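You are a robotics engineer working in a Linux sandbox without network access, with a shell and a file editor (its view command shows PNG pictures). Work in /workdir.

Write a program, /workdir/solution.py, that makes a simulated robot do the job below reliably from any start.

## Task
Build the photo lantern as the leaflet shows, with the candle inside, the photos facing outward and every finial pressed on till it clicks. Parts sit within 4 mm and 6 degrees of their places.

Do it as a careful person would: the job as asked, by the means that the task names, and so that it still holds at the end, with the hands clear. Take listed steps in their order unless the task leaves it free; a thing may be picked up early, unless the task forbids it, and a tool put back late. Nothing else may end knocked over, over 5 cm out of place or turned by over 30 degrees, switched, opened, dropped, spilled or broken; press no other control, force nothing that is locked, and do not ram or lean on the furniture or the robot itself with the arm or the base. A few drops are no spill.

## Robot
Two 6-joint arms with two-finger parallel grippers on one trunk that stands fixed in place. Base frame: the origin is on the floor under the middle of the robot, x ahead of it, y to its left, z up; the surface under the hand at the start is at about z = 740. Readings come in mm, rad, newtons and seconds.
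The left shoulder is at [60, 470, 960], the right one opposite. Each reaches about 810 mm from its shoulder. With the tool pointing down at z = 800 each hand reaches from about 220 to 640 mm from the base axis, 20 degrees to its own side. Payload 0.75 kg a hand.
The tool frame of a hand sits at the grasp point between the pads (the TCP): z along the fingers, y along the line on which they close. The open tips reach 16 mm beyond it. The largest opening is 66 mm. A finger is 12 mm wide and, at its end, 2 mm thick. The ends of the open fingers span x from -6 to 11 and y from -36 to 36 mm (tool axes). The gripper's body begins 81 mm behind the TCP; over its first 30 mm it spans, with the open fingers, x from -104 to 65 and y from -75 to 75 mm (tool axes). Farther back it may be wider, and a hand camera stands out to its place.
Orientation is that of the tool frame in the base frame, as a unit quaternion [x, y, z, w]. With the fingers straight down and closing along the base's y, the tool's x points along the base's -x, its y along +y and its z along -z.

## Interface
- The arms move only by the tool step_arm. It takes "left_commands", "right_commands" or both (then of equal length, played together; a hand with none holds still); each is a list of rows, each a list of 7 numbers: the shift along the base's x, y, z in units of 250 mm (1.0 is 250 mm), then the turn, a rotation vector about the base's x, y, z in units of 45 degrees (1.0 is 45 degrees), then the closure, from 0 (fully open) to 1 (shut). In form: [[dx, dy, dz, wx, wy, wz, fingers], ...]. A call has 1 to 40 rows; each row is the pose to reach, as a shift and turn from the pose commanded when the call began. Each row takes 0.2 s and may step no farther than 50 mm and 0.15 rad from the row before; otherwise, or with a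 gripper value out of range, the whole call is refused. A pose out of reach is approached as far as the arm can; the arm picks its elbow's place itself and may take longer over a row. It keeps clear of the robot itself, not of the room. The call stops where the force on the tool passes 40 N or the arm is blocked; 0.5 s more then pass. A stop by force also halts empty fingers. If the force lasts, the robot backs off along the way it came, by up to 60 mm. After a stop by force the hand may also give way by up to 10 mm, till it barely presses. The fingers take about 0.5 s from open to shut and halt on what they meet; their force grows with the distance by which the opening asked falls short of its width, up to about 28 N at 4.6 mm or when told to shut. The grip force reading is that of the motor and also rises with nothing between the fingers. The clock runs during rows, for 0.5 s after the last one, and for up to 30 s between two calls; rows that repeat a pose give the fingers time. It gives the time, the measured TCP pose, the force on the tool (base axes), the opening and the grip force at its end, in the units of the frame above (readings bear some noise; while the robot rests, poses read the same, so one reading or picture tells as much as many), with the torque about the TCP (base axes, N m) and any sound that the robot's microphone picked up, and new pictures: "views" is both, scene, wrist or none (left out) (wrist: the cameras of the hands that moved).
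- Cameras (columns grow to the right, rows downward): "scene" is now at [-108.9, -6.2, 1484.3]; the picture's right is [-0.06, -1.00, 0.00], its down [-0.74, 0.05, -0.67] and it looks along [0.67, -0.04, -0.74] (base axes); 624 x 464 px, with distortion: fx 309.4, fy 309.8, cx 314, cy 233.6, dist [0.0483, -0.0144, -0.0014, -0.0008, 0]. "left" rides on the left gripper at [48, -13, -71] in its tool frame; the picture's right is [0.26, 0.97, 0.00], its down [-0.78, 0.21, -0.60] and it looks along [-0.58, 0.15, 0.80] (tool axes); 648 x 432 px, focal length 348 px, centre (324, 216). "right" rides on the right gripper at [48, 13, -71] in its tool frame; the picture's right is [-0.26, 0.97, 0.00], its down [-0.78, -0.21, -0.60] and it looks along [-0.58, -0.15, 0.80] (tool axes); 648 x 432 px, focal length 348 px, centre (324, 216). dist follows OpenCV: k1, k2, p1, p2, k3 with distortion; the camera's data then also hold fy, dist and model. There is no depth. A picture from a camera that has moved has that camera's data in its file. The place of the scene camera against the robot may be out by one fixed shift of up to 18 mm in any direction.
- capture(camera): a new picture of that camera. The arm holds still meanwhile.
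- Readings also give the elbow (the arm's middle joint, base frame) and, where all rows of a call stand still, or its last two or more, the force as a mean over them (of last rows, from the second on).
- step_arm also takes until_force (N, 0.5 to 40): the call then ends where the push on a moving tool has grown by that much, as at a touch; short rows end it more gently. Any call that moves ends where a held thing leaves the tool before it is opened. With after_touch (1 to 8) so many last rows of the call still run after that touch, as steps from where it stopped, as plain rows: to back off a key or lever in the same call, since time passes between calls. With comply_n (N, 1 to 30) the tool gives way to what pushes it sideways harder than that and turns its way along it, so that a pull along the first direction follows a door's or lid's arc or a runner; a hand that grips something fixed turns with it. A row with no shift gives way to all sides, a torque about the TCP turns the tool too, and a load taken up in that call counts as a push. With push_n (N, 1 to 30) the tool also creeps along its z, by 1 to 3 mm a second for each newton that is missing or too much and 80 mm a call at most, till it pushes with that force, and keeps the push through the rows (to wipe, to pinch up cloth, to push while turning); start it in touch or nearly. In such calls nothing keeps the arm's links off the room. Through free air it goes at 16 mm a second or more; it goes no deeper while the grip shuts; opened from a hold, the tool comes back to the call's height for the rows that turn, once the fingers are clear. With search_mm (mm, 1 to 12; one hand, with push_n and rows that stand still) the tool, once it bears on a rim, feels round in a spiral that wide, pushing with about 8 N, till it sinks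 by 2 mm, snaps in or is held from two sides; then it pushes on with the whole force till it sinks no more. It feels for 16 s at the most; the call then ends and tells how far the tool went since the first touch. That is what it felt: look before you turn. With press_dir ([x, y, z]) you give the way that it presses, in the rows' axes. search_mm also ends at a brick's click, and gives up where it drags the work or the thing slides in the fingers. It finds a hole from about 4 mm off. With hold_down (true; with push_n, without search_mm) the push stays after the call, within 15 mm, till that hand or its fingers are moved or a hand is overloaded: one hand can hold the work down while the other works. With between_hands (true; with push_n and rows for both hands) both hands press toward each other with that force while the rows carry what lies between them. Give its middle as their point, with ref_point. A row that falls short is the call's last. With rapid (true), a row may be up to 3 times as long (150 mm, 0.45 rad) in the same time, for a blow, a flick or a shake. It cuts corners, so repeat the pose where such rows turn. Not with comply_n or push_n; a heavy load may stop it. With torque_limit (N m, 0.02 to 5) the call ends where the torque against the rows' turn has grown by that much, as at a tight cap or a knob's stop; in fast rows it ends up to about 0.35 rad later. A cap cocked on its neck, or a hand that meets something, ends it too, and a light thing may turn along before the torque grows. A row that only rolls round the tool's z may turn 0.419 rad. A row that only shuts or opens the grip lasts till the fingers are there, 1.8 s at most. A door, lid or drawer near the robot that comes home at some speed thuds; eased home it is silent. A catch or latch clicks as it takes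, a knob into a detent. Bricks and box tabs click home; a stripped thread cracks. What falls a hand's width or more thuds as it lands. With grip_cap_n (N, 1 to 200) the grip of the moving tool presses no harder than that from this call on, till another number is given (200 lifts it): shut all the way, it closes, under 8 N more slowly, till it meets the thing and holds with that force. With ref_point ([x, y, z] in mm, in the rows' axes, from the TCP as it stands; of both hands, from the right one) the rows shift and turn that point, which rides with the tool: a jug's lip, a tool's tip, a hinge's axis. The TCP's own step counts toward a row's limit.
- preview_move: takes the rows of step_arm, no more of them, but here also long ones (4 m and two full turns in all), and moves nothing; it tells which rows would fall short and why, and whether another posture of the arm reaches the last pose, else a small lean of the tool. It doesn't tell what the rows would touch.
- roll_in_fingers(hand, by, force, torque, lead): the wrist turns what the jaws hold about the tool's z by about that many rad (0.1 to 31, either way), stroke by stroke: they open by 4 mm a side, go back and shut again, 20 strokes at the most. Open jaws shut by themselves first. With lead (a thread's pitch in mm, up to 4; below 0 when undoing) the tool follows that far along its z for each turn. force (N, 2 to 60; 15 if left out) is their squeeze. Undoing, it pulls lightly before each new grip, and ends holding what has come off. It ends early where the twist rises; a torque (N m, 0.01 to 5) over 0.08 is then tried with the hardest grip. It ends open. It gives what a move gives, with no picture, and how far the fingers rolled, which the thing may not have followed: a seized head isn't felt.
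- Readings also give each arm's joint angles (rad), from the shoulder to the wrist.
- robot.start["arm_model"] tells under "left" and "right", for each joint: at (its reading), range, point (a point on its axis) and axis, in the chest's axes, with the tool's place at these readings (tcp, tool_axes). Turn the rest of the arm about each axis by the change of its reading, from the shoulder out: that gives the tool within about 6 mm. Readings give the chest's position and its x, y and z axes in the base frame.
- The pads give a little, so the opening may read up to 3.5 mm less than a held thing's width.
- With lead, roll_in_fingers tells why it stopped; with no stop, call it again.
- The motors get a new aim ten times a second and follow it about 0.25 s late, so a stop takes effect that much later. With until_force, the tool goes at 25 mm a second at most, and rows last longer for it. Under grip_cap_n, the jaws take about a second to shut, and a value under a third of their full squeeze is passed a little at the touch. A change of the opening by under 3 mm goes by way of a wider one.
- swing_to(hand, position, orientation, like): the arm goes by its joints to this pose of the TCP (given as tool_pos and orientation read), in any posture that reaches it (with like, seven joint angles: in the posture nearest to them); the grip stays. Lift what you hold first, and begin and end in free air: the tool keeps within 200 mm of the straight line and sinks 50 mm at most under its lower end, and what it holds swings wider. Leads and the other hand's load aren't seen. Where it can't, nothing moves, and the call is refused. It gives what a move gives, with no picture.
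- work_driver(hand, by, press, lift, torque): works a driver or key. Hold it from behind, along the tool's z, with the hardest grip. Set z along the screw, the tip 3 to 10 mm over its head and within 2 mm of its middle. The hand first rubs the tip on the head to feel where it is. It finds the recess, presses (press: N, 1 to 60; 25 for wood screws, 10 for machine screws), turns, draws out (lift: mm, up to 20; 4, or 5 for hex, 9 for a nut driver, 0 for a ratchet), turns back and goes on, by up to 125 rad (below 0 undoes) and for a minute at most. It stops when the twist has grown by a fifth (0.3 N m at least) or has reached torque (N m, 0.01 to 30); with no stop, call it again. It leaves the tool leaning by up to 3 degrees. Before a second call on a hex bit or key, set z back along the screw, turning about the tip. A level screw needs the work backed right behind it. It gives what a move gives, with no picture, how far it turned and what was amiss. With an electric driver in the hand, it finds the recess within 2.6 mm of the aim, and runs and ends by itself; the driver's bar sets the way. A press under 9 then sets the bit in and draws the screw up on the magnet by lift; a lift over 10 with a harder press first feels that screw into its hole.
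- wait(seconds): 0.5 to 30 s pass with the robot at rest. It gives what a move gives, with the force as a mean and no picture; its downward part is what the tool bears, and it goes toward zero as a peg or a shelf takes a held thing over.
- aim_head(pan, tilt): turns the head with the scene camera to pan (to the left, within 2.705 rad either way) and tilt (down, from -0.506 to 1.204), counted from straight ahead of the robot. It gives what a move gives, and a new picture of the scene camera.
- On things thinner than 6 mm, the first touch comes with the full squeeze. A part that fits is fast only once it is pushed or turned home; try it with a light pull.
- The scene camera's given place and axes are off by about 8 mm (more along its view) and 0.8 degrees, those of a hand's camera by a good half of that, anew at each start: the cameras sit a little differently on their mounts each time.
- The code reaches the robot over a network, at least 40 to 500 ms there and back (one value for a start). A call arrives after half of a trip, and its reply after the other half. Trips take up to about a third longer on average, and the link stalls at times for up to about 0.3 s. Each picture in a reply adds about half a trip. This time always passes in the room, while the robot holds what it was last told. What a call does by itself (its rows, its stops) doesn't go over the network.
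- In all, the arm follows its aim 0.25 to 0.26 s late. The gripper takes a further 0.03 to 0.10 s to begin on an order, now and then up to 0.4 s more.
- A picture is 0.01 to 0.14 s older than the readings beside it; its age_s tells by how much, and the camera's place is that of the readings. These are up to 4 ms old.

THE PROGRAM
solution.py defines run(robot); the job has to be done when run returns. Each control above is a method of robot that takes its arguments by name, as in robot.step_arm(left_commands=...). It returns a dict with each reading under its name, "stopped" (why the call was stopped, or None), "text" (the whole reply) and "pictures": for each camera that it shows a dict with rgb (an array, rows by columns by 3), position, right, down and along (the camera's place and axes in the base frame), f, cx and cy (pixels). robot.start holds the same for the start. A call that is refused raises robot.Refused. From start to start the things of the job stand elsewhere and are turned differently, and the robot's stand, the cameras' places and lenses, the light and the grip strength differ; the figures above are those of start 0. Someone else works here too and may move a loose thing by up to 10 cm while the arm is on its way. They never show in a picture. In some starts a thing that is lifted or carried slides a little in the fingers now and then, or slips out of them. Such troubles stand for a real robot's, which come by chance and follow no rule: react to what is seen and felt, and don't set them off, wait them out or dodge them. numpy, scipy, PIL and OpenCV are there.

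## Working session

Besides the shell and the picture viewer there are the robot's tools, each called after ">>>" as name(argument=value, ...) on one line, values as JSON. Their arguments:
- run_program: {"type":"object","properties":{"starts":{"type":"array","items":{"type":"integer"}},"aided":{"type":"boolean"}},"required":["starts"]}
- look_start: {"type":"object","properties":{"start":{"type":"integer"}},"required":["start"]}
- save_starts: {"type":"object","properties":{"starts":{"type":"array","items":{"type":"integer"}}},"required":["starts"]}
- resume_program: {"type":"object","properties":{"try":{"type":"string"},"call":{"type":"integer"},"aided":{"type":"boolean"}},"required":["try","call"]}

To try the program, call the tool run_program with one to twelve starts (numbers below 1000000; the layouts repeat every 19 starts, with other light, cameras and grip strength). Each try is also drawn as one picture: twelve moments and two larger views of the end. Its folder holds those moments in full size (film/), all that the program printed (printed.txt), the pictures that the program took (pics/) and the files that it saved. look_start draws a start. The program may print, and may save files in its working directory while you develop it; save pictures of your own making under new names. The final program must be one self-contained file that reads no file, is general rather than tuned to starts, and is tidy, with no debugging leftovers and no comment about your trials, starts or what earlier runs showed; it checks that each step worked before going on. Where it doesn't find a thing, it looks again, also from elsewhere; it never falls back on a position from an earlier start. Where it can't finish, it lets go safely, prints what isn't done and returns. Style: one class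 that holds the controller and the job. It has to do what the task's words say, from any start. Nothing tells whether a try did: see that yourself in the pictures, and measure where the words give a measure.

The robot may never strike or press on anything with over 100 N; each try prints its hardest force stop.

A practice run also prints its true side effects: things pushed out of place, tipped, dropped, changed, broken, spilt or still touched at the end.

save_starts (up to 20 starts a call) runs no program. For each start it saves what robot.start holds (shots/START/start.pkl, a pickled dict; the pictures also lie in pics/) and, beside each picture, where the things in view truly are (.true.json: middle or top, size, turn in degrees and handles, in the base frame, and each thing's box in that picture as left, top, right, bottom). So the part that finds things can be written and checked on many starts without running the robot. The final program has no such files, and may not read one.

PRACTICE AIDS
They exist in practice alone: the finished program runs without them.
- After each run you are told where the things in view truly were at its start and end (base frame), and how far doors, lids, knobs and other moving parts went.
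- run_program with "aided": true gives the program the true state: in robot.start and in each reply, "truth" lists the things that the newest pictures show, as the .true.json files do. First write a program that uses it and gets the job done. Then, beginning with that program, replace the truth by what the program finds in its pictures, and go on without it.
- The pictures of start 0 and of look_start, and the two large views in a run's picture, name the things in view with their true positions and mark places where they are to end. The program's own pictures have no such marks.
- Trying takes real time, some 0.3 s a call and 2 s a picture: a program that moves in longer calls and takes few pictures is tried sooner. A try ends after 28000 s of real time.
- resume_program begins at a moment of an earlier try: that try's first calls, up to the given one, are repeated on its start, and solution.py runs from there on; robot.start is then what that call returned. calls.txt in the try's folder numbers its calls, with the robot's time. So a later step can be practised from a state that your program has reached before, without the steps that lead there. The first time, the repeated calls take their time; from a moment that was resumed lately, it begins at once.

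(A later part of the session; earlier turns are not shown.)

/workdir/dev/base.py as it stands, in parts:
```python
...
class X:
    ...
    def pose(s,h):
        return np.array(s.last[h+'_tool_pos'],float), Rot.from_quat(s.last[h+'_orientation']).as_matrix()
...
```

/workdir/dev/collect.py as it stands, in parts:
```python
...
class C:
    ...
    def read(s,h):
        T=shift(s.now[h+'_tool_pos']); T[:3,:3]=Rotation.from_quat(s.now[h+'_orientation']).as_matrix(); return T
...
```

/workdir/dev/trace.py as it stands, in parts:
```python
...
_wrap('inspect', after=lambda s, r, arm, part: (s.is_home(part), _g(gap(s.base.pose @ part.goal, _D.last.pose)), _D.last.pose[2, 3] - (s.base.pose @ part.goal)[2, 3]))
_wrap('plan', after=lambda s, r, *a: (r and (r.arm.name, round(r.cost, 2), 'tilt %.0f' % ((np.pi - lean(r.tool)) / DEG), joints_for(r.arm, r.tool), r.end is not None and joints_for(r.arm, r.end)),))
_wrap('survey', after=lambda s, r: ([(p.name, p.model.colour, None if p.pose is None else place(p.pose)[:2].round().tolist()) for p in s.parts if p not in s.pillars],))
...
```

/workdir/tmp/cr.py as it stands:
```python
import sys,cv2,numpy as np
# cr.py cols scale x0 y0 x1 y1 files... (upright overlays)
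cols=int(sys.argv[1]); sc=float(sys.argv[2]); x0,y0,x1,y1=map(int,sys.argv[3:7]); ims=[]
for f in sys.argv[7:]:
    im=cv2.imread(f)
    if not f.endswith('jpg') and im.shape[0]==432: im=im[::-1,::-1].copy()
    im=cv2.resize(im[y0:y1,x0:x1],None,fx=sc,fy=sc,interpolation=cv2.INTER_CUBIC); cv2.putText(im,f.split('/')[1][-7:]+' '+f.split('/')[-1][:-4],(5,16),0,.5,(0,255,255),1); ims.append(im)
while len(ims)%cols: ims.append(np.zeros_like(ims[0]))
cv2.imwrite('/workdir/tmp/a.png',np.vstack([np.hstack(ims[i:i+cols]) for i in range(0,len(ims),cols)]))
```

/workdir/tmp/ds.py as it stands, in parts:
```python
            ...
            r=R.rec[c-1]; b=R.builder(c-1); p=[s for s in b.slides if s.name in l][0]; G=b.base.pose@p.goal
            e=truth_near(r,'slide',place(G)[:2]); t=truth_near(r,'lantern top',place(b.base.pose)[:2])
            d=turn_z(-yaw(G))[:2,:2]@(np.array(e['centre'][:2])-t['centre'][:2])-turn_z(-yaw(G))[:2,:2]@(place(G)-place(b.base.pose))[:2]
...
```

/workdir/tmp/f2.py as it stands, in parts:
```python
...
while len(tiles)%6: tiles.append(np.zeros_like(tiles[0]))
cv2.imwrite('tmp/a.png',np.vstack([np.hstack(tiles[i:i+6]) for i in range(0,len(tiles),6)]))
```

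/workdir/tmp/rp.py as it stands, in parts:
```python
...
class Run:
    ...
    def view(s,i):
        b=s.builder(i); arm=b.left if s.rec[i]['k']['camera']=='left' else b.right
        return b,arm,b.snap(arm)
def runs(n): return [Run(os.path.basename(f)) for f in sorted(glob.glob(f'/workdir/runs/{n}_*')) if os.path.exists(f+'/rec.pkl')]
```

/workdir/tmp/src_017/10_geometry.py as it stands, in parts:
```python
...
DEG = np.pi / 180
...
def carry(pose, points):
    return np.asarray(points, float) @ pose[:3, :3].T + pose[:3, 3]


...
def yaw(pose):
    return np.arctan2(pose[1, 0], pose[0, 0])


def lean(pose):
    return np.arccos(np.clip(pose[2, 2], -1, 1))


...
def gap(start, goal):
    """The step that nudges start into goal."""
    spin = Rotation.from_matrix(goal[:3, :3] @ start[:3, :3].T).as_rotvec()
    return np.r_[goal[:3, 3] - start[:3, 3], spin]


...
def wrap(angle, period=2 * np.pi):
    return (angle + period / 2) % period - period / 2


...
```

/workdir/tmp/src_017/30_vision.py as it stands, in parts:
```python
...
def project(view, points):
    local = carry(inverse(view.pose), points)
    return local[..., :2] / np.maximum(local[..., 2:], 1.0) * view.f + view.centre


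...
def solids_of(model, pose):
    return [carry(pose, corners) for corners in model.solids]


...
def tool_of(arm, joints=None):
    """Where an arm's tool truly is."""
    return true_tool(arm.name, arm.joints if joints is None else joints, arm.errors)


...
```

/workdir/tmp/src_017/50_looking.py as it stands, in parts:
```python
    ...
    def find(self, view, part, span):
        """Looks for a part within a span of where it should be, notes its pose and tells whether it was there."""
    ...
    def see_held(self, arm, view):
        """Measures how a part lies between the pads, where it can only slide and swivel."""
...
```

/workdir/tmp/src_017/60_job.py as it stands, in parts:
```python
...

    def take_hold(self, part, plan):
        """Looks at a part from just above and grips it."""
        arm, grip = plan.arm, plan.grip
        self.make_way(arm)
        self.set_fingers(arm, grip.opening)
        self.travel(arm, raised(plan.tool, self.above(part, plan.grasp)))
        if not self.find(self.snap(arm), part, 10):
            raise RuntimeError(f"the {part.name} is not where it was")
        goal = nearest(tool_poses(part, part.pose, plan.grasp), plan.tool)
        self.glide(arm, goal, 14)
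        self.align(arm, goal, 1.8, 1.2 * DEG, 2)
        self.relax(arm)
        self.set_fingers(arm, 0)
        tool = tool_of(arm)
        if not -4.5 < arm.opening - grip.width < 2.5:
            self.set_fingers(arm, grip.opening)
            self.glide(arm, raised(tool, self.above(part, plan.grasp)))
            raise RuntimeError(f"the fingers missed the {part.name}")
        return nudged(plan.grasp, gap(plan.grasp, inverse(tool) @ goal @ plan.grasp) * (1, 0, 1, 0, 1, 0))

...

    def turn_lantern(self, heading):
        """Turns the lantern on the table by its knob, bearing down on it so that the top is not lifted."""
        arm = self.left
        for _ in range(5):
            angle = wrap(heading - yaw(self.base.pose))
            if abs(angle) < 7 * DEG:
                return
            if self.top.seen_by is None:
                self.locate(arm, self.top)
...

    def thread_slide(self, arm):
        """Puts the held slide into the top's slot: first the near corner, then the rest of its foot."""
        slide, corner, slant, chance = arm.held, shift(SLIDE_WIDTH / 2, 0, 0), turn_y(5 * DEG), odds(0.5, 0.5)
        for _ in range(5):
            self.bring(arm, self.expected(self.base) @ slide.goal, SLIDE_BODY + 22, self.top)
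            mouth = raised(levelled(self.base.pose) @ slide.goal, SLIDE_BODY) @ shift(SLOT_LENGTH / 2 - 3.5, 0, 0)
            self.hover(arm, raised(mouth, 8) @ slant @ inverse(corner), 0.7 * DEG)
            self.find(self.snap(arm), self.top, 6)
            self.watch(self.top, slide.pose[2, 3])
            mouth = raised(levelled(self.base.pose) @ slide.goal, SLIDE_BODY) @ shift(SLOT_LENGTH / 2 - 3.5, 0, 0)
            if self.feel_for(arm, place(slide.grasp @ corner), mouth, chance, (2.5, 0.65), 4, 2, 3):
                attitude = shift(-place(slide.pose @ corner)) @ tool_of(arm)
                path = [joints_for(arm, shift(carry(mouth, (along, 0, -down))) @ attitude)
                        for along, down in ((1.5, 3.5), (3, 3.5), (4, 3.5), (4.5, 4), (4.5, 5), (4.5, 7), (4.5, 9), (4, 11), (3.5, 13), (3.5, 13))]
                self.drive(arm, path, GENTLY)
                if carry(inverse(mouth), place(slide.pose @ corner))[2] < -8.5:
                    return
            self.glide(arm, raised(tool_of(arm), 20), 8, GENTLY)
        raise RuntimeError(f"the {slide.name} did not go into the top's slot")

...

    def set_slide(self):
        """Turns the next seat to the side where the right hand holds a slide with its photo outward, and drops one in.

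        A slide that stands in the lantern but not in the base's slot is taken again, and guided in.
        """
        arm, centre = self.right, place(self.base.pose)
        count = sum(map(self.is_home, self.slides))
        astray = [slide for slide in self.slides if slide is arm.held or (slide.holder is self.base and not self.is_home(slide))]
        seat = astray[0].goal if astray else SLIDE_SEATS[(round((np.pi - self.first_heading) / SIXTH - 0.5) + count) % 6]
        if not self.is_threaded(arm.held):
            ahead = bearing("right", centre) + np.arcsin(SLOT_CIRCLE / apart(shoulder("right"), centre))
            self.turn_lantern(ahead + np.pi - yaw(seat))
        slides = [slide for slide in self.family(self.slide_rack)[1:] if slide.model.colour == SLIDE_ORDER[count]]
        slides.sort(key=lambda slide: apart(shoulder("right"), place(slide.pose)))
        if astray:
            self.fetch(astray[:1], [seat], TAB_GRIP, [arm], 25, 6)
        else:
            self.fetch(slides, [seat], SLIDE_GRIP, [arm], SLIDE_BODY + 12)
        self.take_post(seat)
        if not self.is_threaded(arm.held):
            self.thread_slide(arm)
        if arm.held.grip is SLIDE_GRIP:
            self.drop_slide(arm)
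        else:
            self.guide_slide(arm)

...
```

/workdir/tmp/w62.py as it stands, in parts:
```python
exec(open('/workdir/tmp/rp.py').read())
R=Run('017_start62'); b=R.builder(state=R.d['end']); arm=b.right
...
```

```bash
cd /workdir && sed -n 1,235p src/30_vision.py
```

```text
# ---------------------------------------------------------------- seeing

MAT_TINT = np.array([-0.39, 0.0, -0.20])
RED, BLUE, LIGHT, WARM = (1, 0, 0), (0, 1, 0), (0, 0, 1), (1, 0.3, 0)
COLOURS = {  # ramps (measure, its value for "not at all", its value for "fully"), all of which must hold
    "mat": [(RED, -0.15, -0.28), (BLUE, -0.45, -0.33), (BLUE, 0.1, -0.03)],
    "wood": [(RED, 0.0, 0.07), (RED, 0.3, 0.21), (BLUE, -0.1, -0.19), (BLUE, -0.62, -0.5), (LIGHT, 0.1, 0.45)],
    "pale": [(LIGHT, 0.0, 0.6)],
    "rack": [(RED, 0.12, 0.2), (RED, 0.45, 0.35), (BLUE, -0.66, -0.54), (LIGHT, -0.6, -0.3), (LIGHT, 0.65, 0.4)],
    "brown": [(RED, 0.02, 0.24), (BLUE, -0.8, -0.62), (LIGHT, 0.6, -0.5)],
    "white": [(RED, -0.16, -0.05), (RED, 0.13, 0.06), (BLUE, -0.33, -0.22), (BLUE, 0.1, 0.03), (LIGHT, 0.0, 0.5)],
    "gold": [(RED, -0.1, 0.08), (WARM, 0.2, 0.08), (BLUE, -0.42, -0.75)],
    "blue": [(RED, -0.1, -0.3), (BLUE, 0.05, 0.35)],
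    "orange": [(RED, 0.25, 0.42), (BLUE, -0.42, -0.65)],
    "green": [(RED, -0.25, -0.42), (BLUE, -0.28, -0.5)],
}


def given_pose(picture):
    pose = shift(picture["position"])
    axes = np.stack([picture["right"], picture["down"], picture["along"]], 1)
    pose[:3, :3] = Rotation.from_matrix(axes).as_matrix()
    return pose


def make_view(picture, pose=None):
    """A picture made ready for measuring: free of distortion and with its colours told against the mat's."""
    rgb = np.asarray(picture["rgb"], np.float32)
    f, centre = picture["f"], np.array([picture["cx"], picture["cy"]], float) - 0.5
    if picture.get("dist") is not None:
        given = np.array([[f, 0, centre[0]], [0, picture.get("fy", f), centre[1]], [0, 0, 1]])
        square = np.array([[f, 0, centre[0]], [0, f, centre[1]], [0, 0, 1]])
        rgb = cv2.undistort(rgb, given, np.asarray(picture["dist"], float), None, square)
    pose = given_pose(picture) if pose is None else pose
    logs = np.log(cv2.GaussianBlur(rgb, (0, 0), 0.6) + 2)
    mat = (2 * logs[..., 1] - logs[..., 0] - logs[..., 2] > 0.35) & (logs[..., 1] > logs[..., 0] + 0.15) & (rgb[..., 1] > 30)
    logs -= np.median(logs[mat], 0) if mat.sum() > 3000 else np.log(95) + MAT_TINT
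    logs += MAT_TINT.astype(np.float32)
    return SimpleNamespace(rgb=rgb, linear=255 * (rgb / 255) ** 2.2, f=f, centre=centre, pose=pose, maps={},
                           hidden=np.zeros(rgb.shape[:2], np.uint8),
                           red=logs[..., 0] - logs[..., 1], blue=logs[..., 2] - logs[..., 1], light=logs[..., 1])


def likeness(view, colour):
    """How much each pixel looks like a colour, from 0 to 1."""
    if colour == "card":
        return np.maximum.reduce([likeness(view, name) for name in SLIDES])
    if colour not in view.maps:
        result = np.ones(view.light.shape, np.float32)
        for (to_red, to_blue, to_light), none, full in COLOURS[colour]:
            value = to_red * view.red + to_blue * view.blue + to_light * view.light
            result = np.minimum(result, np.clip((value - none) / (full - none), 0, 1))
        view.maps[colour] = result.astype(np.float32)
    return view.maps[colour]


def project(view, points):
    local = carry(inverse(view.pose), points)
    return local[..., :2] / np.maximum(local[..., 2:], 1.0) * view.f + view.centre


def on_plane(view, pixels, height):
    """The points at a height that show in these pixels."""
    pixels = np.asarray(pixels, float)
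    rays = np.concatenate([(pixels - view.centre) / view.f, np.ones_like(pixels[..., :1])], -1) @ view.pose[:3, :3].T
    return place(view.pose) + rays * ((height - view.pose[2, 3]) / np.minimum(rays[..., 2:], -1e-3))


def sample(image, pixels, outside=np.nan):
    flat = np.asarray(pixels, np.float32).reshape(-1, 2)
    padded = np.resize(flat, (-(-len(flat) // 1024), 1024, 2))
    values = cv2.remap(image, padded, None, cv2.INTER_LINEAR, borderValue=(outside,) * 4)
    return values.reshape((-1,) + image.shape[2:])[:len(flat)].reshape(np.shape(pixels)[:-1] + image.shape[2:])


def cover(view, solids, margin=2):
    """The pixels that the hand's own fingers or these convex solids hide."""
    mask = view.hidden.copy()
    for corners in solids:
        corners = corners[carry(inverse(view.pose), corners)[:, 2] > 5]
        if len(corners) > 2:
            hull = cv2.convexHull(np.round(np.clip(project(view, corners), -5e3, 5e3)).astype(np.int32))
            cv2.fillConvexPoly(mask, hull, 1)
    return cv2.dilate(mask, np.ones((2 * margin + 1,) * 2, np.uint8))


def solids_of(model, pose):
    return [carry(pose, corners) for corners in model.solids]


def outline(view, model, pose):
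    """Points of a part (in its own frame) that lie on edges in the picture, and the outward normals there."""
    if model.rims is not None:
        points, out = model.rims[:, 0], model.rims[:, 1]
        here = project(view, carry(pose, points))
        along = project(view, carry(pose, points + 0.1 * np.cross(out, UP))) - here
        normals = along[:, ::-1] * [1, -1] / (np.linalg.norm(along, axis=1, keepdims=True) + 1e-9)
        return points, normals * np.sign(((project(view, carry(pose, points + 0.1 * out)) - here) * normals).sum(1))[:, None]
    pixels = [project(view, corners).astype(np.float32) for corners in solids_of(model, pose)]
    hulls = [cv2.convexHull(p, returnPoints=False)[:, 0] for p in pixels]
    points, normals = [], []
    for k, (corners, hull) in enumerate(zip(model.solids, hulls)):
        start, end = pixels[k][hull], pixels[k][np.roll(hull, -1)]
        lengths = np.linalg.norm(end - start, axis=1) + 1e-9
        ends = np.cumsum(lengths)
        count = int(np.clip(ends[-1] / 3, 16, 220))
        stations = (np.arange(count) + 0.5) / count * ends[-1]
        edge = np.searchsorted(ends, stations)
        share = 1 - (ends[edge] - stations) / lengths[edge]
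        depth = np.maximum(carry(inverse(view.pose) @ pose, corners)[:, 2], 1.0)
        near, far = hull[edge], np.roll(hull, -1)[edge]
        at = start[edge] + share[:, None] * (end - start)[edge]
        share = share * depth[near] / (share * depth[near] + (1 - share) * depth[far])
        normal = ((end - start) / lengths[:, None])[edge][:, ::-1] * [1, -1]
        normal *= np.sign(((at - pixels[k].mean(0)) * normal).sum(1))[:, None]
        free = np.ones(count, bool)
        for other in set(range(len(hulls))) - {k}:
            free &= [cv2.pointPolygonTest(pixels[other][hulls[other]], tuple(map(float, p)), True) < -1.5 for p in at]
        points.append((corners[near] + share[:, None] * (corners[far] - corners[near]))[free])
        normals.append(normal[free])
    return np.concatenate(points), np.concatenate(normals)


def find_edges(view, model, pixels, normals, reach):
    """How far along each normal the part ends, and whether it does so there. Only a far edge is told by colour."""
    offsets = np.arange(-reach - 2.5, reach + 2.6, 0.5)
    spots = pixels[:, None] + normals[:, None] * offsets[:, None]
    like = sample(view.light * 1.6 if model.rims is not None else likeness(view, model.colour), spots)
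    slope, linear = (np.linalg.norm(rgb[:, 2:] - rgb[:, :-2], axis=2) for rgb in (sample(view.rgb, spots), sample(view.linear, spots)))
    slope, linear = (np.nan_to_num(s + np.roll(s, 1, 1) / 2 + np.roll(s, -1, 1) / 2) / 2 for s in (slope, linear))
    n = len(offsets) - 10
    drop = np.clip(sum(like[:, k:k + n] - like[:, 10 - k:10 - k + n] for k in (1, 2, 3)) / 3, 0, 1)
    drop = np.nan_to_num(drop + (0 if model.rims is not None else 0.1 if reach > 3 else 0.5))
    score = drop * np.sqrt(slope[:, 4:-4]) * np.exp(-0.5 * (offsets[5:-5] / (reach + 1)) ** 2)
    rows, best = np.arange(len(pixels)), score.argmax(1)
    peak = best + 4 + np.stack([linear[rows, best + 4 + k] for k in range(-3, 4)], 1).argmax(1) - 3
    a, b, c = linear[rows, peak - 1], linear[rows, peak], linear[rows, peak + 1]
    found = offsets[peak + 1] + 0.5 * np.clip(0.5 * (a - c) / np.minimum(a - 2 * b + c, -1e-6), -1, 1)
    return found, (drop[rows, best] > 0.2) & (slope[rows, peak] > 3)


def spread(shifts, turns, axes=None, lever=(0, 0, 0)):
    """A pose's covariance from its doubt along and about three axes that meet a lever's length before its origin."""
    frame = np.kron(np.eye(2), np.eye(3) if axes is None else axes[:3, :3])
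    frame[:3, 3:] = np.cross(frame[3:, 3:].T, lever).T
    return frame @ np.diag(np.r_[np.broadcast_to(shifts, 3), np.broadcast_to(turns, 3) * DEG] ** 2) @ frame.T


def fit(view, model, guess, doubt, hidden=None, start=None, reaches=(8, 5, 3, 2, 1.5, 1.5)):
    """Moves a part's edges onto those in the picture, weighed against a guess and its covariance."""
    pose, prior = (guess if start is None else start), np.linalg.inv(doubt)
    hidden = cover(view, []) if hidden is None else hidden
    result = SimpleNamespace(pose=pose, doubt=doubt, share=0.0, count=0, seen=0)
    for reach in reaches:
        points, normals = outline(view, model, pose)
        pixels = project(view, carry(pose, points))
        shown = (sample(hidden, pixels, 1) == 0) & (sample(hidden, pixels + 3 * normals, 1) == 0)
        if shown.sum() < 8:
            return result
        points, normals, pixels = points[shown], normals[shown], pixels[shown]
        offsets, good = find_edges(view, model, pixels, normals, reach)
        targets = pixels + normals * offsets[:, None]
        scale = max(0.45, reach / 4)
        for _ in range(4):
            world = carry(pose, points)
            local = carry(inverse(view.pose), world)
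            misses = ((targets - project(view, world)) * normals).sum(1)
            slopes = np.c_[normals, -(normals * local[:, :2]).sum(1) / local[:, 2]] * (view.f / local[:, 2:]) @ view.pose[:3, :3].T
            jacobian = np.c_[slopes, np.cross(world - place(pose), slopes)]
            weights = good / (1 + (misses / scale) ** 2) ** 2 / scale ** 2 * min(1.0, 80 / len(points))
            information = jacobian.T @ (jacobian * weights[:, None]) + prior
            pose = nudged(pose, np.linalg.solve(information, jacobian.T @ (weights * misses) + prior @ gap(pose, guess)))
        agree = good & (np.abs(misses) < 1.0)
        result = SimpleNamespace(pose=pose, doubt=np.linalg.inv(information), share=agree.mean(), count=int(agree.sum()),
                                 seen=len(points), pixels=targets, agree=agree, misses=misses, points=points)
    return result


def poses_around(pose, span, step, turns=(0.0,), lifts=(0.0,)):
    """Poses on a level grid round a pose, each also turned about the upright and lifted."""
    line = np.arange(-np.floor(span / step), np.floor(span / step) + 1) * step
    spots = np.array([(x, y, z) for x in line for y in line for z in lifts if np.hypot(x, y) <= span + 1e-6])
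    return poses_at(place(pose) + spots, [turn_z(angle) @ pose for angle in turns])


def poses_at(spots, attitudes):
    poses = np.tile(np.array(attitudes), (len(spots), 1, 1))
    poses[:, :3, 3] = np.repeat(spots, len(attitudes), axis=0)
    return poses


def match(view, group, poses, hidden=None, depth=2.5):
    """Scores poses of a group of (model, pose in the group) by the colours just in and outside their outlines."""
    hidden = cover(view, []) if hidden is None else hidden
    usual, scores = poses[len(poses) // 2], np.zeros(len(poses))
    for model, local in group:
        points, normals = outline(view, model, usual @ local)
        keep = slice(None, None, max(1, len(points) * len(group) // (100 if len(poses) > 3000 else 250)))
        world, normals = carry(usual @ local, points[keep]), normals[keep]
        across = normals @ view.pose[:3, :2].T * carry(inverse(view.pose), world)[:, 2:] * depth / view.f
        like = cv2.GaussianBlur(likeness(view, model.colour), (0, 0), depth / 2)
        like[hidden > 0] = np.nan
        inner, outer = (sample(like, project(view, carry(inverse(usual), world + side * across)
                                             @ poses[:, :3, :3].transpose(0, 2, 1) + poses[:, None, :3, 3]))
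                        for side in (-1, 1))
        scores += np.nan_to_num(inner - outer).mean(1) / len(group)
    return scores


def contrast(view, model, pose, below):
    """How sharply the picture changes all along the part of an outline that lies below a height on the model."""
    points, normals = outline(view, model, pose)
    pixels, normals = project(view, carry(pose, points[points[:, 2] < below])), normals[points[:, 2] < below]
    steps = np.linalg.norm(sample(view.rgb, pixels + 1.2 * normals) - sample(view.rgb, pixels - 1.2 * normals), axis=1)
    return np.log(np.nan_to_num(steps) + 2).mean()


def best_match(view, group, poses, hidden=None, depth=2.5):
    scores = match(view, group, poses, hidden, depth)
    return poses[scores.argmax()], scores.max()


def alone(model):
    return [(model, np.eye(4))]


def mat_outline(view):
    """The corners of the mat on the table."""
    mask = cv2.morphologyEx((likeness(view, "mat") > 0.5).astype(np.uint8), cv2.MORPH_OPEN, np.ones((3, 3)))
    _, labels, stats, _ = cv2.connectedComponentsWithStats(mask)
    rows, columns = np.nonzero(labels == 1 + stats[1:, cv2.CC_STAT_AREA].argmax())
    return on_plane(view, cv2.convexHull(np.c_[columns, rows].astype(np.int32))[:, 0], TABLE)
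```

```bash
cd /workdir && sed -n 1,93p src/20_parts.py; python3 tmp/cr.py 4 2 250 170 410 432 runs/017_start58/pics/107_right.png runs/017_start58/v107.jpg runs/017_start58/pics/074_right.png  runs/017_start58/pics/077_right.png 2>&1 | tail -1; ls runs/017_start58/pics | sed -n 1,8p; grep -n "see_held right" runs/017_start{54,58}/trace.txt | head -12
```

```text
# ---------------------------------------------------------------- the parts, each with its origin under its middle

TABLE = 740.0
BASE_HEIGHT, TOP_HEIGHT, KNOB_HEIGHT, RACK_HEIGHT = 23.5, 6.0, 20.0, 25.0
HOLE_DEPTH, RECESS_DEPTH, SLOT_DEPTH = 17.5, 5.0, 6.7
PLATE_RADIUS, HOLE_CIRCLE, SLOT_LENGTH = 100.0, 82.0, 65.6
SLOT_CIRCLE = HOLE_CIRCLE * np.cos(SIXTH / 2)
PILLAR_SHOULDER, PILLAR_LENGTH, PILLAR_PITCH = 118.5, 133.0, 44.0
SLIDE_WIDTH, SLIDE_THICKNESS, SLIDE_BODY, SLIDE_LENGTH = 63.8, 2.9, 113.7, 127.0
TAB_WIDTH, TAB_THICKNESS = 43.4, 7.5
CANDLE_RADIUS, CANDLE_BODY, CANDLE_LENGTH = 20.5, 48.0, 68.0
FINIAL_RADIUS, FINIAL_LENGTH = 9.0, 25.0


def lathe(profile, sides=32):
    """The corners of a convex solid of revolution, from (radius, height) pairs."""
    return np.array([r * level(2 * np.pi * k / sides) + z * UP for r, z in profile for k in range(sides)])


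def block(length, width, low, high):
    return np.array(list(product((-length / 2, length / 2), (-width / 2, width / 2), (low, high))))


def plate_rims(height, hole_radius, slot_width, recess_radius=0.0):
    """Points on the edges of a plate's upper face, each with the direction in which the face ends."""
    rims = []
    for k in range(6):
        corner, out, along = level(k * SIXTH), level((k + 0.5) * SIXTH), level((k + 2) * SIXTH)
        rims += [(out * PLATE_RADIUS * np.cos(SIXTH / 2) + along * s, out) for s in np.linspace(-46, 46, 28)]
        rims += [(corner * HOLE_CIRCLE + level(a) * hole_radius, -level(a)) for a in np.arange(12) * SIXTH / 2]
        for side in (1, -1):
            rims += [(out * (SLOT_CIRCLE + side * slot_width / 2) + along * s, -side * out)
                     for s in np.linspace(-29, 29, 12)]
            rims += [(out * (SLOT_CIRCLE + s) + along * side * SLOT_LENGTH / 2, -side * along) for s in (-0.6, 0.6)]
    if recess_radius:
        rims += [(level(a) * recess_radius, -level(a)) for a in np.arange(30) * SIXTH / 5]
    rims = np.array(rims)
    rims[:, 0, 2] = height
    return rims


def shape(colour, *solids, rims=None, symmetry=1):
    height = max(corners[:, 2].max() for corners in solids)
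    return SimpleNamespace(colour=colour, solids=solids, height=height, rims=rims, symmetry=symmetry)


def brim(plate):
    """A plate as it shows from afar: wood within an outer rim."""
    return shape("wood", *plate.solids, rims=plate.rims[(plate.rims[:, 0] * plate.rims[:, 1]).sum(1) > 86.5])


def sunk(model, depth):
    """What shows of a part that stands so deep in a hole."""
    return shape(model.colour, *(np.maximum(corners, (-np.inf, -np.inf, depth)) for corners in model.solids))


BASE = shape("pale", lathe([(PLATE_RADIUS, 0), (PLATE_RADIUS, BASE_HEIGHT)], 6),
             rims=plate_rims(BASE_HEIGHT, 6.05, 5.85, 21.35), symmetry=6)
TOP = shape("pale", lathe([(PLATE_RADIUS, 0), (PLATE_RADIUS, TOP_HEIGHT)], 6),
            lathe([(22, TOP_HEIGHT), (22, TOP_HEIGHT + KNOB_HEIGHT)], 6),
            rims=plate_rims(TOP_HEIGHT, 4.25, 4.25), symmetry=6)
PILLAR = shape("brown", lathe([(4.95, 0), (5.9, 1), (5.9, PILLAR_SHOULDER)]),
               lathe([(3.55, PILLAR_SHOULDER), (3.55, PILLAR_LENGTH - 4), (1.25, PILLAR_LENGTH)], 16), symmetry=24)
CANDLE = shape("white", lathe([(CANDLE_RADIUS, 0), (CANDLE_RADIUS, CANDLE_BODY)], 48), symmetry=24)
FINIAL = shape("gold", lathe([(FINIAL_RADIUS, 0), (FINIAL_RADIUS, 12), (7.5, 17), (4.5, 22), (1, FINIAL_LENGTH)], 24),
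               symmetry=24)
SLIDES = {colour: shape(colour, block(SLIDE_WIDTH, SLIDE_THICKNESS, 0, SLIDE_BODY),
                        block(TAB_WIDTH, TAB_THICKNESS, SLIDE_BODY, SLIDE_LENGTH))
          for colour in ("blue", "orange", "green")}
ANY_SLIDE = shape("card", *SLIDES["blue"].solids)
PILLAR_RACK = shape("rack", block(260, 55, 0, RACK_HEIGHT))
SLIDE_RACK = shape("rack", block(270, 124, 0, RACK_HEIGHT))
PILLAR_PLACES = [shift((k - 2.5) * PILLAR_PITCH, 0, 6) for k in range(6)]
SLIDE_PLACES = [shift(x, y, 6) for y in (-38, 38) for x in (-90, 0, 90)]
LEAFLET = shape("white", *(np.array([(168 * t, y, 260 * t) for t in (k / 8, (k + 1) / 8) for y in (-215, 215)])
                           for k in range(8)))
PILLAR_SEATS = [shift(level(k * SIXTH) * HOLE_CIRCLE + (BASE_HEIGHT - HOLE_DEPTH) * UP) for k in range(6)]
CANDLE_SEAT = shift(0, 0, BASE_HEIGHT - RECESS_DEPTH)
TOP_SEAT = shift(0, 0, BASE_HEIGHT - HOLE_DEPTH + PILLAR_SHOULDER)
FINIAL_SEATS = [TOP_SEAT @ shift(level(k * SIXTH) * HOLE_CIRCLE + TOP_HEIGHT * UP) for k in range(6)]
SLIDE_SEATS = [TOP_SEAT @ turn_z((k + 2) * SIXTH) @ shift(0, -SLOT_CIRCLE, TOP_HEIGHT - SLIDE_BODY) for k in range(6)]
LANTERN = lathe([(PLATE_RADIUS + 10, 0), (PLATE_RADIUS + 10, 165)])
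SLIDE_ORDER = ("blue", "orange", "green") * 2


# ---------------------------------------------------------------- the hand, in its tool frame

FINGER_SECTIONS = ((16.3, (-1.6, 8.0), (0.0, 2.5)), (-40.0, (-21.8, 18.7), (5.5, 29.0)))
PAD_MIDDLE = 2.5


AttributeError: 'NoneType' object has no attribute 'shape'
000_left.json
000_left.png
000_right.json
000_right.png
000_scene.json
000_scene.png
004_scene.json
004_scene.png
runs/017_start54/trace.txt:564:[326/74] see_held right . -> True
runs/017_start54/trace.txt:639:[373/82] see_held right . -> True
runs/017_start54/trace.txt:718:[421/91] see_held right . -> True
runs/017_start54/trace.txt:796:[469/99] see_held right . -> True
runs/017_start54/trace.txt:818:[482/102] see_held right . -> True
runs/017_start54/trace.txt:844:[499/105] see_held right . -> True
runs/017_start54/trace.txt:918:[543/113] see_held right . -> True
runs/017_start54/trace.txt:941:[556/116] see_held right . -> True
runs/017_start54/trace.txt:961:[566/119] see_held right . -> True
runs/017_start54/trace.txt:982:[577/122] see_held right . -> True
runs/017_start54/trace.txt:1004:[589/125] see_held right . -> True
runs/017_start54/trace.txt:1038:[607/129] see_held right . -> True
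```

```bash
cd /workdir && cat > tmp/sv.py <<'E'
exec(open('/workdir/tmp/rp.py').read())
ims=[]
for name,calls in (('017_start58',None),('017_start54',None)):
    R=Run(name); seen=set()
    for i in R.caps:
        r=R.rec[i]
        if 'thread_slide' in r['stack'] and 'bring' in r['stack']:
            b,arm,v=R.view(i)
            if arm.held.name in seen: continue
            seen.add(arm.held.name)
            im=v.rgb[::-1,::-1,::-1].astype(np.uint8)[170:432,270:400]; im=cv2.resize(im,None,fx=2,fy=2,interpolation=cv2.INTER_CUBIC).copy()
            for c in solids_of(arm.held.model,arm.held.pose):
                u=project(v,c); u=((np.array([647,431])-u-(270,170))*2+.5)
                for a in range(8):
                    for k in (1,2,4):
                        if a^k>a: cv2.line(im,tuple((u[a]*16).astype(int)),tuple((u[a^k]*16).astype(int)),(0,255,255),1,cv2.LINE_AA,4)
            cv2.putText(im,name[-2:]+' '+arm.held.name,(3,14),0,.5,(0,255,255),1); ims.append(im)
while len(ims)%5: ims.append(ims[0]*0)
cv2.imwrite('tmp/a.png',np.vstack([np.hstack(ims[i:i+5]) for i in range(0,len(ims),5)]))
E
python3 tmp/sv.py
```

```text
(no output)
```

View /workdir/tmp/a.png

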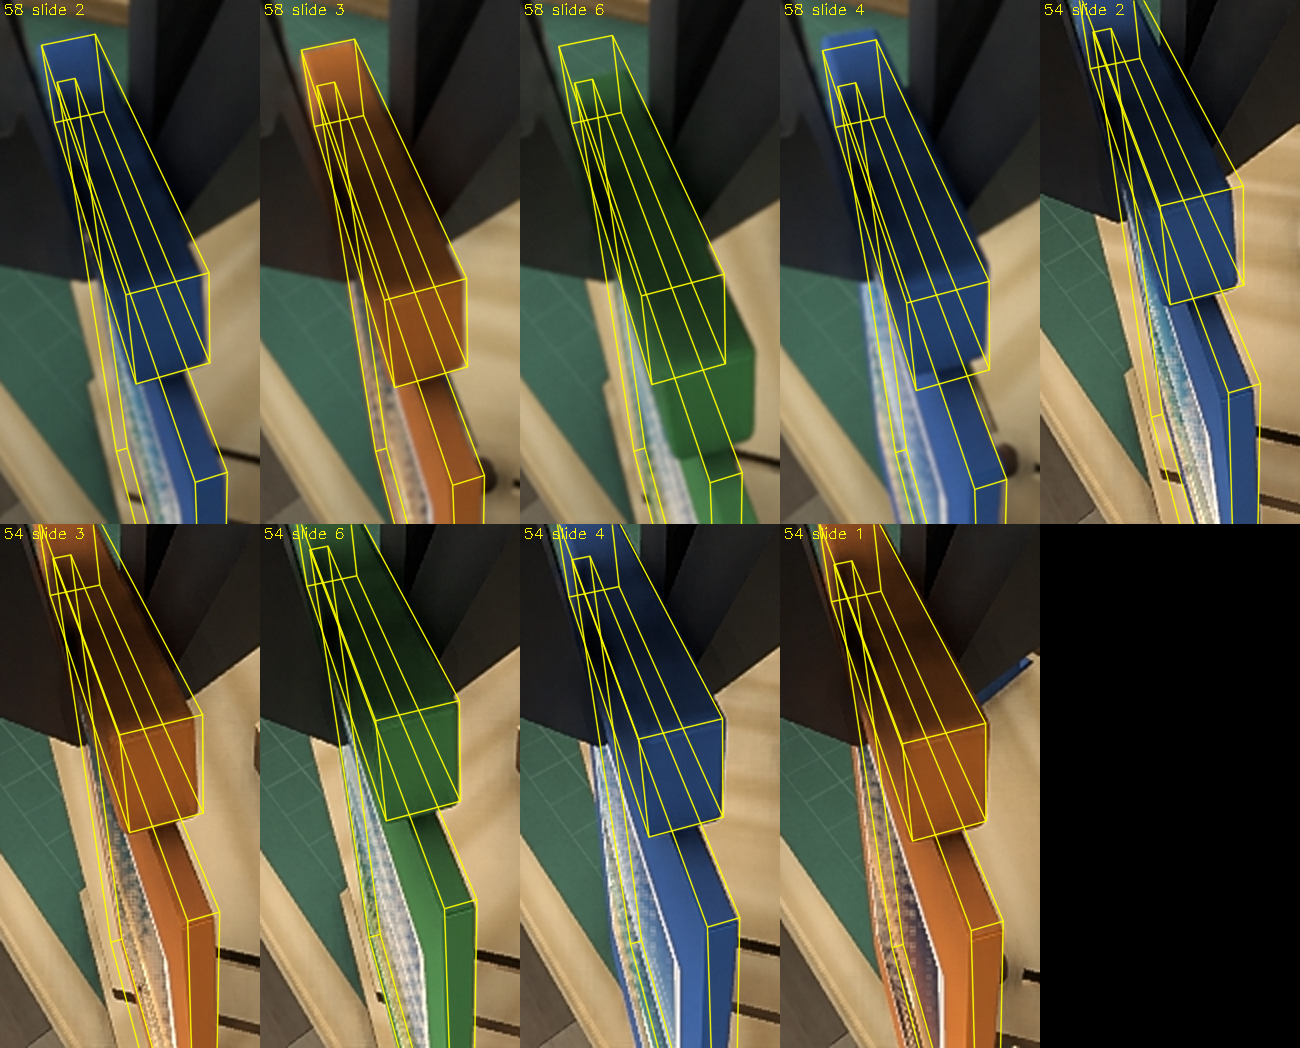

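```bash
cd /workdir && cat > tmp/sv2.py <<'E'
exec(open('/workdir/tmp/rp.py').read())
for R in runs('017'):
    seen=set(); pick=None
    for i in R.caps:
        r=R.rec[i]
        if 'take_hold' in r['stack'] and 'set_slide' in r['stack'] and 'turn_lantern' not in r['stack']: pick=i
        if 'thread_slide' in r['stack'] and 'bring' in r['stack']:
            b,arm,v=R.view(i); p=arm.held
            if p.name in seen: continue
            seen.add(p.name); T=r['o']['truth']; c=carry(p.pose,(0,0,63.5))
            e=min((e for e in T if 'slide' in e['name']),key=lambda e:np.linalg.norm(e['centre']-c)); t=[e for e in T if e['name']=='lantern top'][0]
            b.find(v,b.top,6); off=np.array(t['centre'])-carry(b.top.pose,(0,0,13))
            d=p.pose[:3,:3].T@(e['centre']-off-c); g0=p.pose.copy(); b.see_held(arm,v)
            c2=g0[:3,:3].T@(carry(p.pose,(0,0,63.5))-c); rot=g0[:3,:3].T@gap(g0,p.pose)[3:]/DEG
            print(R.name[-2:],p.name,'tilt %.0f'%((np.pi-lean(tool_of(arm)))/DEG),'open %.1f'%arm.opening,'true d',d.round(1),'tilt',e['tilt'],'dyaw %.0f'%(wrap(e['yaw']*DEG-yaw(g0),np.pi)/DEG),'| seen',c2.round(1),rot.round(1))
E
python3 tmp/sv2.py
```

```text
53 slide 2 tilt 18 open 6.8 true d [0.2 0.2 0.9] tilt 0 dyaw -0 | seen [ 0.4 -0.1  0.2] [ 0.3  0.1 -0.3]
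53 slide 3 tilt 18 open 6.7 true d [0.9 1.7 0.5] tilt 1 dyaw -0 | seen [ 0.9  1.3 -2.7] [ 1.2 -2.1 -0.7]
53 slide 6 tilt 18 open 6.8 true d [ 0.6  0.1 -0.4] tilt 1 dyaw 0 | seen [ 0.4  0.1 -0. ] [ 0.6 -0.1 -0.4]
53 slide 4 tilt 18 open 6.9 true d [ 0.6 -2.5  0.2] tilt 2 dyaw -1 | seen [-4.6 -0.5 -1.3] [-0.5  4.2  0.6]
53 slide 1 tilt 18 open 6.9 true d [-0.5 -0.9  0.3] tilt 2 dyaw -0 | seen [ 0.4 -1.6  0.4] [-1.5 -0.1 -0. ]
53 slide 5 tilt 18 open 6.9 true d [ 0.6 -0.3 -0.4] tilt 1 dyaw -0 | seen [-0.6 -0.1 -0.4] [-0.1  0.9 -0.3]
54 slide 2 tilt 19 open 6.8 true d [0.4 1.8 0.5] tilt 2 dyaw 0 | seen [0.6 1.  0.4] [ 1.9 -0.1 -0.4]
54 slide 3 tilt 18 open 7.1 true d [0.5 2.3 1.4] tilt 1 dyaw 0 | seen [0.3 0.7 0.3] [ 1.3  0.2 -0.2]
54 slide 6 tilt 18 open 6.5 true d [1.  0.7 0.6] tilt 0 dyaw 1 | seen [ 0.6 -0.4  0.6] [-0.   0.3 -0.1]
54 slide 4 tilt 18 open 6.8 true d [ 1.4 -1.4 -0.4] tilt 3 dyaw 1 | seen [-5.2  0.4 -1.5] [-0.   4.2  0.3]
54 slide 1 tilt 18 open 6.8 true d [ 2.3 -1.7  1. ] tilt 2 dyaw 1 | seen [-3.2 -0.3 -0. ] [-0.2  3.5  0.6]
55 slide 2 tilt 18 open 6.5 true d [1.6 1.1 1.7] tilt 1 dyaw -0 | seen [0.4 0.5 1.4] [ 0.5  0.9 -0.4]
55 slide 3 tilt 18 open 6.8 true d [2.3 0.6 1.3] tilt 0 dyaw 1 | seen [ 1.4 -0.   1.7] [ 0.4  0.1 -0.1]
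55 slide 6 tilt 18 open 6.7 true d [-0.1  1.9  0.6] tilt 1 dyaw 0 | seen [0.1 0.7 0.4] [ 1.2  0.2 -0.5]
55 slide 4 tilt 18 open 6.7 true d [ 1.5 -2.1 -0.1] tilt 3 dyaw 1 | seen [-6.   1.2 -2.4] [0.7 5.  0.2]
56 slide 2 tilt 18 open 7.0 true d [0.9 0.9 0.8] tilt 0 dyaw 0 | seen [0.2 0.3 0.2] [ 0.6  0.1 -0.7]
56 slide 3 tilt 18 open 6.8 true d [ 1.7  2.3 -0.3] tilt 1 dyaw 0 | seen [-0.2  1.2 -2.6] [ 1.2 -0.6 -0.5]
56 slide 6 tilt 18 open 6.7 true d [1.6 1.1 0.3] tilt 1 dyaw 0 | seen [ 1.  -0.1  0.4] [ 0.8 -0.4 -0.8]
56 slide 4 tilt 18 open 6.5 true d [ 1.7 -2.   0.7] tilt 4 dyaw 1 | seen [-7.6  0.7  1.1] [0.7 6.9 0.2]
57 slide 2 tilt 18 open 6.7 true d [0.5 1.3 1.3] tilt 2 dyaw 0 | seen [ 3.1 -0.   1.1] [ 0.9 -2.  -0.6]
57 slide 3 tilt 18 open 6.9 true d [1.6 0.7 0.9] tilt 2 dyaw -1 | seen [1.7 1.3 1.4] [ 1.7 -0.  -0.4]
57 slide 6 tilt 18 open 6.8 true d [-0.   0.2 -0.1] tilt 0 dyaw 0 | seen [ 0.5 -0.   0.3] [ 0.3  0.  -0.1]
57 slide 4 tilt 18 open 6.5 true d [-0.1 -0.7  1.1] tilt 2 dyaw -0 | seen [-1.2 -0.8  1.3] [-1.   1.7  0.1]
57 slide 1 tilt 18 open 7.0 true d [ 0.9 -0.5  0.1] tilt 1 dyaw 0 | seen [ 1.3 -1.4  1. ] [-1.1 -0.2  0. ]
57 slide 5 tilt 18 open 6.8 true d [1.2 0.5 2.1] tilt 1 dyaw -0 | seen [ 1.3 -0.4  2.4] [-0.4 -0.2 -0.1]
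58 slide 2 tilt 18 open 6.9 true d [0.8 2.  0.7] tilt 2 dyaw -0 | seen [0.7 1.1 0.9] [ 1.6  0.  -0.4]
58 slide 3 tilt 18 open 6.8 true d [-0.  -0.1 -0.8] tilt 0 dyaw 0 | seen [ 0.2 -0.1 -0.1] [ 0.2 -0.2 -0. ]
58 slide 6 tilt 18 open 7.0 true d [ 7.2  0.2 -0.7] tilt 1 dyaw -0 | seen [ 7.6  0.2 -1.1] [ 0.1 -0.4 -0.2]
58 slide 4 tilt 18 open 6.6 true d [-0.7 -1.7  1.8] tilt 2 dyaw 0 | seen [-3.4  0.2  0.8] [-0.1  2.6 -0.2]
59 slide 2 tilt 18 open 6.8 true d [-2.  -1.3  0.2] tilt 0 dyaw -1 | seen [-0.4 -0.1 -0.5] [-0.5  0.1 -0.3]
59 slide 3 tilt 18 open 6.8 true d [-2.1 -0.3 -0.5] tilt 1 dyaw -1 | seen [ 0.3  0.7 -0.1] [ 0.5 -0.  -0.3]
59 slide 6 tilt 18 open 7.2 true d [-3.8 -0.3 -0.9] tilt 1 dyaw -1 | seen [-1.8  0.7 -1.3] [ 0.4 -0.2 -0.4]
59 slide 4 tilt 18 open 7.0 true d [-2.7 -1.9 -0.5] tilt 2 dyaw -0 | seen [-6.7  0.8 -1.8] [-0.2  4.2  0.1]
60 slide 2 tilt 18 open 7.0 true d [-0.8  1.1  0. ] tilt 2 dyaw -1 | seen [1.  1.8 1. ] [ 2.  -0.3 -0.3]
60 slide 3 tilt 18 open 7.2 true d [ 2.6 -0.2 -0.5] tilt 0 dyaw -1 | seen [ 3.6  0.3 -0.7] [ 0.3  0.1 -0.3]
60 slide 6 tilt 18 open 6.8 true d [ 1.3  0.7 -0.5] tilt 2 dyaw -2 | seen [ 2.5  1.7 -0.1] [ 2.1 -0.  -0.5]
60 slide 4 tilt 18 open 7.1 true d [-3.  -1.7 -1.3] tilt 1 dyaw -1 | seen [-2.1 -0.1 -1. ] [-0.3  1.1 -0.4]
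60 slide 1 tilt 18 open 6.6 true d [-1.8 -2.6 -0.3] tilt 2 dyaw -2 | seen [-6.7  0.3 -2.3] [-0.   4.8  0.6]
61 slide 2 tilt 18 open 7.2 true d [0.1 0.1 0.6] tilt 1 dyaw 1 | seen [ 1.2 -0.4 -0.6] [-0.3 -1.1 -0.7]
61 slide 3 tilt 18 open 7.1 true d [-0.9  2.7 -0.4] tilt 2 dyaw 0 | seen [ 3.   0.6 -2.9] [ 0.7 -4.2 -0.2]
61 slide 6 tilt 18 open 6.9 true d [ 0.1  0.6 -0.8] tilt 1 dyaw 0 | seen [ 0.8  0.3 -0.3] [ 0.8 -0.5 -0.6]
61 slide 4 tilt 18 open 6.9 true d [ 0.7 -1.8  0.3] tilt 2 dyaw 1 | seen [-2.  -1.  -0.8] [-1.3  1.7  0.2]
61 slide 1 tilt 18 open 6.9 true d [ 0.2  1.1 -7.3] tilt 1 dyaw -0 | seen [-0.6  0.2 -6.6] [ 0.6  1.1 -0.6]
61 slide 5 tilt 18 open 6.8 true d [-0.4  1.1 -0.1] tilt 0 dyaw 1 | seen [-1.   0.3 -0.3] [ 0.5  0.8 -0.1]
62 slide 2 tilt 30 open 6.5 true d [-2.6 -0.8 -1.6] tilt 0 dyaw 0 | seen [ 1.3  0.4 -0. ] [ 0.1 -1.  -0.2]
62 slide 3 tilt 30 open 6.6 true d [-2.4 -0.4 -1. ] tilt 1 dyaw -0 | seen [ 3.7 -0.1  0.4] [ 0.3 -2.2  0.3]
62 slide 6 tilt 30 open 6.7 true d [-2.3 -0.5 -1.1] tilt 1 dyaw 0 | seen [ 1.3  0.6 -0.6] [ 0.3 -1.2 -0.2]
63 slide 2 tilt 18 open 7.0 true d [-1.1  0.1  1.5] tilt 1 dyaw -1 | seen [0.7 0.7 1. ] [ 1.6 -0.3 -0.4]
63 slide 3 tilt 18 open 6.7 true d [2.1 1.2 1.8] tilt 2 dyaw -1 | seen [ 6.4  1.3 -1.7] [ 1.2 -5.3 -1.2]
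63 slide 6 tilt 18 open 7.1 true d [-0.4 -1.8  0.5] tilt 0 dyaw 0 | seen [-0.1 -0.4  0.5] [ 0.   0.6 -0.2]
63 slide 4 tilt 18 open 7.1 true d [-0.6 -1.3  0.5] tilt 1 dyaw -0 | seen [-1.6  0.1  0.1] [ 0.2  1.1 -0.2]
63 slide 1 tilt 19 open 7.0 true d [-0.3 -1.7 -0. ] tilt 2 dyaw -1 | seen [-2.1 -0.6 -0.5] [-0.3  1.9  0.1]
63 slide 5 tilt 18 open 7.0 true d [-1.5 -1.4  0.1] tilt 1 dyaw -1 | seen [-1.8 -0.3 -0. ] [-0.1  0.9 -0.1]
64 slide 2 tilt 18 open 7.1 true d [-0.3 -0.7  1. ] tilt 0 dyaw -0 | seen [-0.1  0.2 -0.1] [0.2 0.1 0.1]
64 slide 3 tilt 18 open 6.9 true d [ 0.8 -1.3  0.7] tilt 1 dyaw -1 | seen [ 1.5 -1.1  0.7] [-0.7 -0.1  0.3]
64 slide 6 tilt 18 open 6.7 true d [-0.3  0.6  0.4] tilt 0 dyaw -0 | seen [1.  0.3 0.8] [ 0.3  0.2 -0. ]
64 slide 4 tilt 18 open 6.8 true d [-0.5 -0.4  1.2] tilt 0 dyaw -0 | seen [ 0.3 -0.   0.5] [ 0.3 -0.2  0. ]
64 slide 1 tilt 18 open 6.9 true d [-0.3 -1.1  0.7] tilt 1 dyaw -0 | seen [ 1.3 -0.3  1.3] [-0.3 -0.3 -0. ]
64 slide 5 tilt 18 open 7.1 true d [ 0.6 -1.6  0.1] tilt 1 dyaw -1 | seen [-0.1 -0.4 -0. ] [-0.3  0.3 -0. ]
```

```bash
cd /workdir && sed -e "s/runs('017')/runs('016')[:7]/; s/g0=p.pose.copy(); b.see_held(arm,v)/g0=p.pose.copy(); b.snapped=0; b.see_held(arm,v)/" tmp/sv2.py | sed -e "s/b,arm,v=R.view(i)/b=R.builder(i); b.snapped=0; arm=b.right; v=b.snap(arm)/" > tmp/sv3.py; python3 tmp/sv3.py 2>&1 | cut -c1-130 | head -34; grep -h -B1 -A8 "pick slide . . 6" runs/017_start5[37]/trace.txt | grep "set_fingers right 0" | head
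```

```text
34 slide 2 tilt 18 open 6.8 true d [-0.9  0.2  0.7] tilt 0 dyaw 0 | seen [-1.8  0.5 -0.2] [ 0.6  1.1 -0. ]
34 slide 3 tilt 19 open 6.7 true d [ 3.  -0.1  1. ] tilt 1 dyaw 0 | seen [ 1.5 -0.1  1.2] [0.1 0.8 0.6]
34 slide 6 tilt 18 open 6.5 true d [0.2 0.4 1.6] tilt 0 dyaw -0 | seen [0.9 0.2 1. ] [ 0.4 -0.2 -0.4]
34 slide 4 tilt 18 open 7.2 true d [ 0.  -0.6 -0.5] tilt 1 dyaw 0 | seen [-1.5 -0.3 -0.4] [-0.1  1.3  0.1]
34 slide 1 tilt 17 open 6.5 true d [-0.2 -0.8  0.6] tilt 1 dyaw -0 | seen [-1.1  0.  -0.1] [ 0.2  0.3 -0.5]
34 slide 5 tilt 19 open 6.9 true d [-0.2  0.5 -0.8] tilt 1 dyaw 0 | seen [-0.1  0.  -0.2] [ 0.1  0.2 -0.1]
38 slide 2 tilt 18 open 6.6 true d [ 3.1 -0.7  2.4] tilt 1 dyaw 0 | seen [ 3.2 -0.3  2.6] [-0.1 -0.3 -0.3]
38 slide 3 tilt 18 open 6.8 true d [ 2.8 -0.5  2.4] tilt 1 dyaw -0 | seen [ 2.8 -0.4  2.5] [-0.1 -0.1 -0.3]
38 slide 6 tilt 18 open 6.7 true d [0.1 0.4 2.4] tilt 0 dyaw 0 | seen [ 0.5 -0.3  2.5] [ 0.1 -0.6 -0.6]
38 slide 4 tilt 18 open 7.0 true d [1.4 0.2 1.2] tilt 1 dyaw -0 | seen [0.6 0.2 0.7] [ 0.1  0.4 -0.2]
38 slide 1 tilt 18 open 6.6 true d [ 1.4  0.1 -0.3] tilt 1 dyaw 0 | seen [ 1.5 -0.8  0.6] [-0.7 -0.5 -0.2]
38 slide 5 tilt 18 open 6.9 true d [ 1.2 -1.  -0.1] tilt 1 dyaw -0 | seen [ 0.9 -1.2  0.5] [-0.7 -0.3 -0.1]
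40 slide 2 tilt 18 open 6.9 true d [-1.3 -0.6  0.8] tilt 0 dyaw -0 | seen [-0.4  1.1 -0.1] [ 0.4  0.  -0.9]
40 slide 3 tilt 18 open 6.9 true d [-0.9 -0.4  0.5] tilt 0 dyaw -1 | seen [ 0.9 -0.1  0.4] [-0.3 -0.7 -0. ]
40 slide 6 tilt 18 open 6.8 true d [-1.5 -1.6  0.2] tilt 0 dyaw -0 | seen [0.7 1.3 0.5] [ 0.8 -0.4 -1. ]
40 slide 4 tilt 18 open 6.9 true d [-1.7 -0.8 -0.2] tilt 1 dyaw -1 | seen [-1.   0.5 -0.4] [0.1 0.8 0. ]
40 slide 1 tilt 18 open 6.6 true d [-0.7 -1.3 -0.9] tilt 0 dyaw -1 | seen [ 1.1 -0.7  0.3] [-0.8 -0.5  0.5]
40 slide 5 tilt 18 open 6.7 true d [-1.9 -1.2 -0.9] tilt 1 dyaw -1 | seen [ 0.1 -0.4  0. ] [-0.6 -0.5 -0.3]
42 slide 2 tilt 18 open 7.0 true d [-0.   0.7  0.6] tilt 1 dyaw 0 | seen [ 1.   0.6 -1.3] [ 0.  -1.6 -0.8]
42 slide 3 tilt 18 open 6.8 true d [0.2 0.6 0.1] tilt 1 dyaw 0 | seen [-0.7  0.1 -0.1] [-0.1  0.2 -0.1]
42 slide 6 tilt 19 open 7.1 true d [-0.6  1.1 -0.7] tilt 1 dyaw 0 | seen [ 0.7  0.2 -1.1] [-0.2 -1.4 -0.8]
42 slide 4 tilt 19 open 7.0 true d [0.4 0.  0.2] tilt 1 dyaw 1 | seen [ 0.1 -1.   0.8] [-0.8  0.5  0. ]
42 slide 1 tilt 18 open 6.9 true d [0.5 0.3 0.4] tilt 1 dyaw 1 | seen [ 0.3 -0.2  0.4] [-0.3 -0.1 -0.1]
42 slide 5 tilt 18 open 6.9 true d [-0.5 -0.2 -8.3] tilt 1 dyaw 0 | seen [ 0.6 -0.3 -8.6] [-0.3 -1.2 -0.8]
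[707/147] set_fingers right 0 -> 6.9
```

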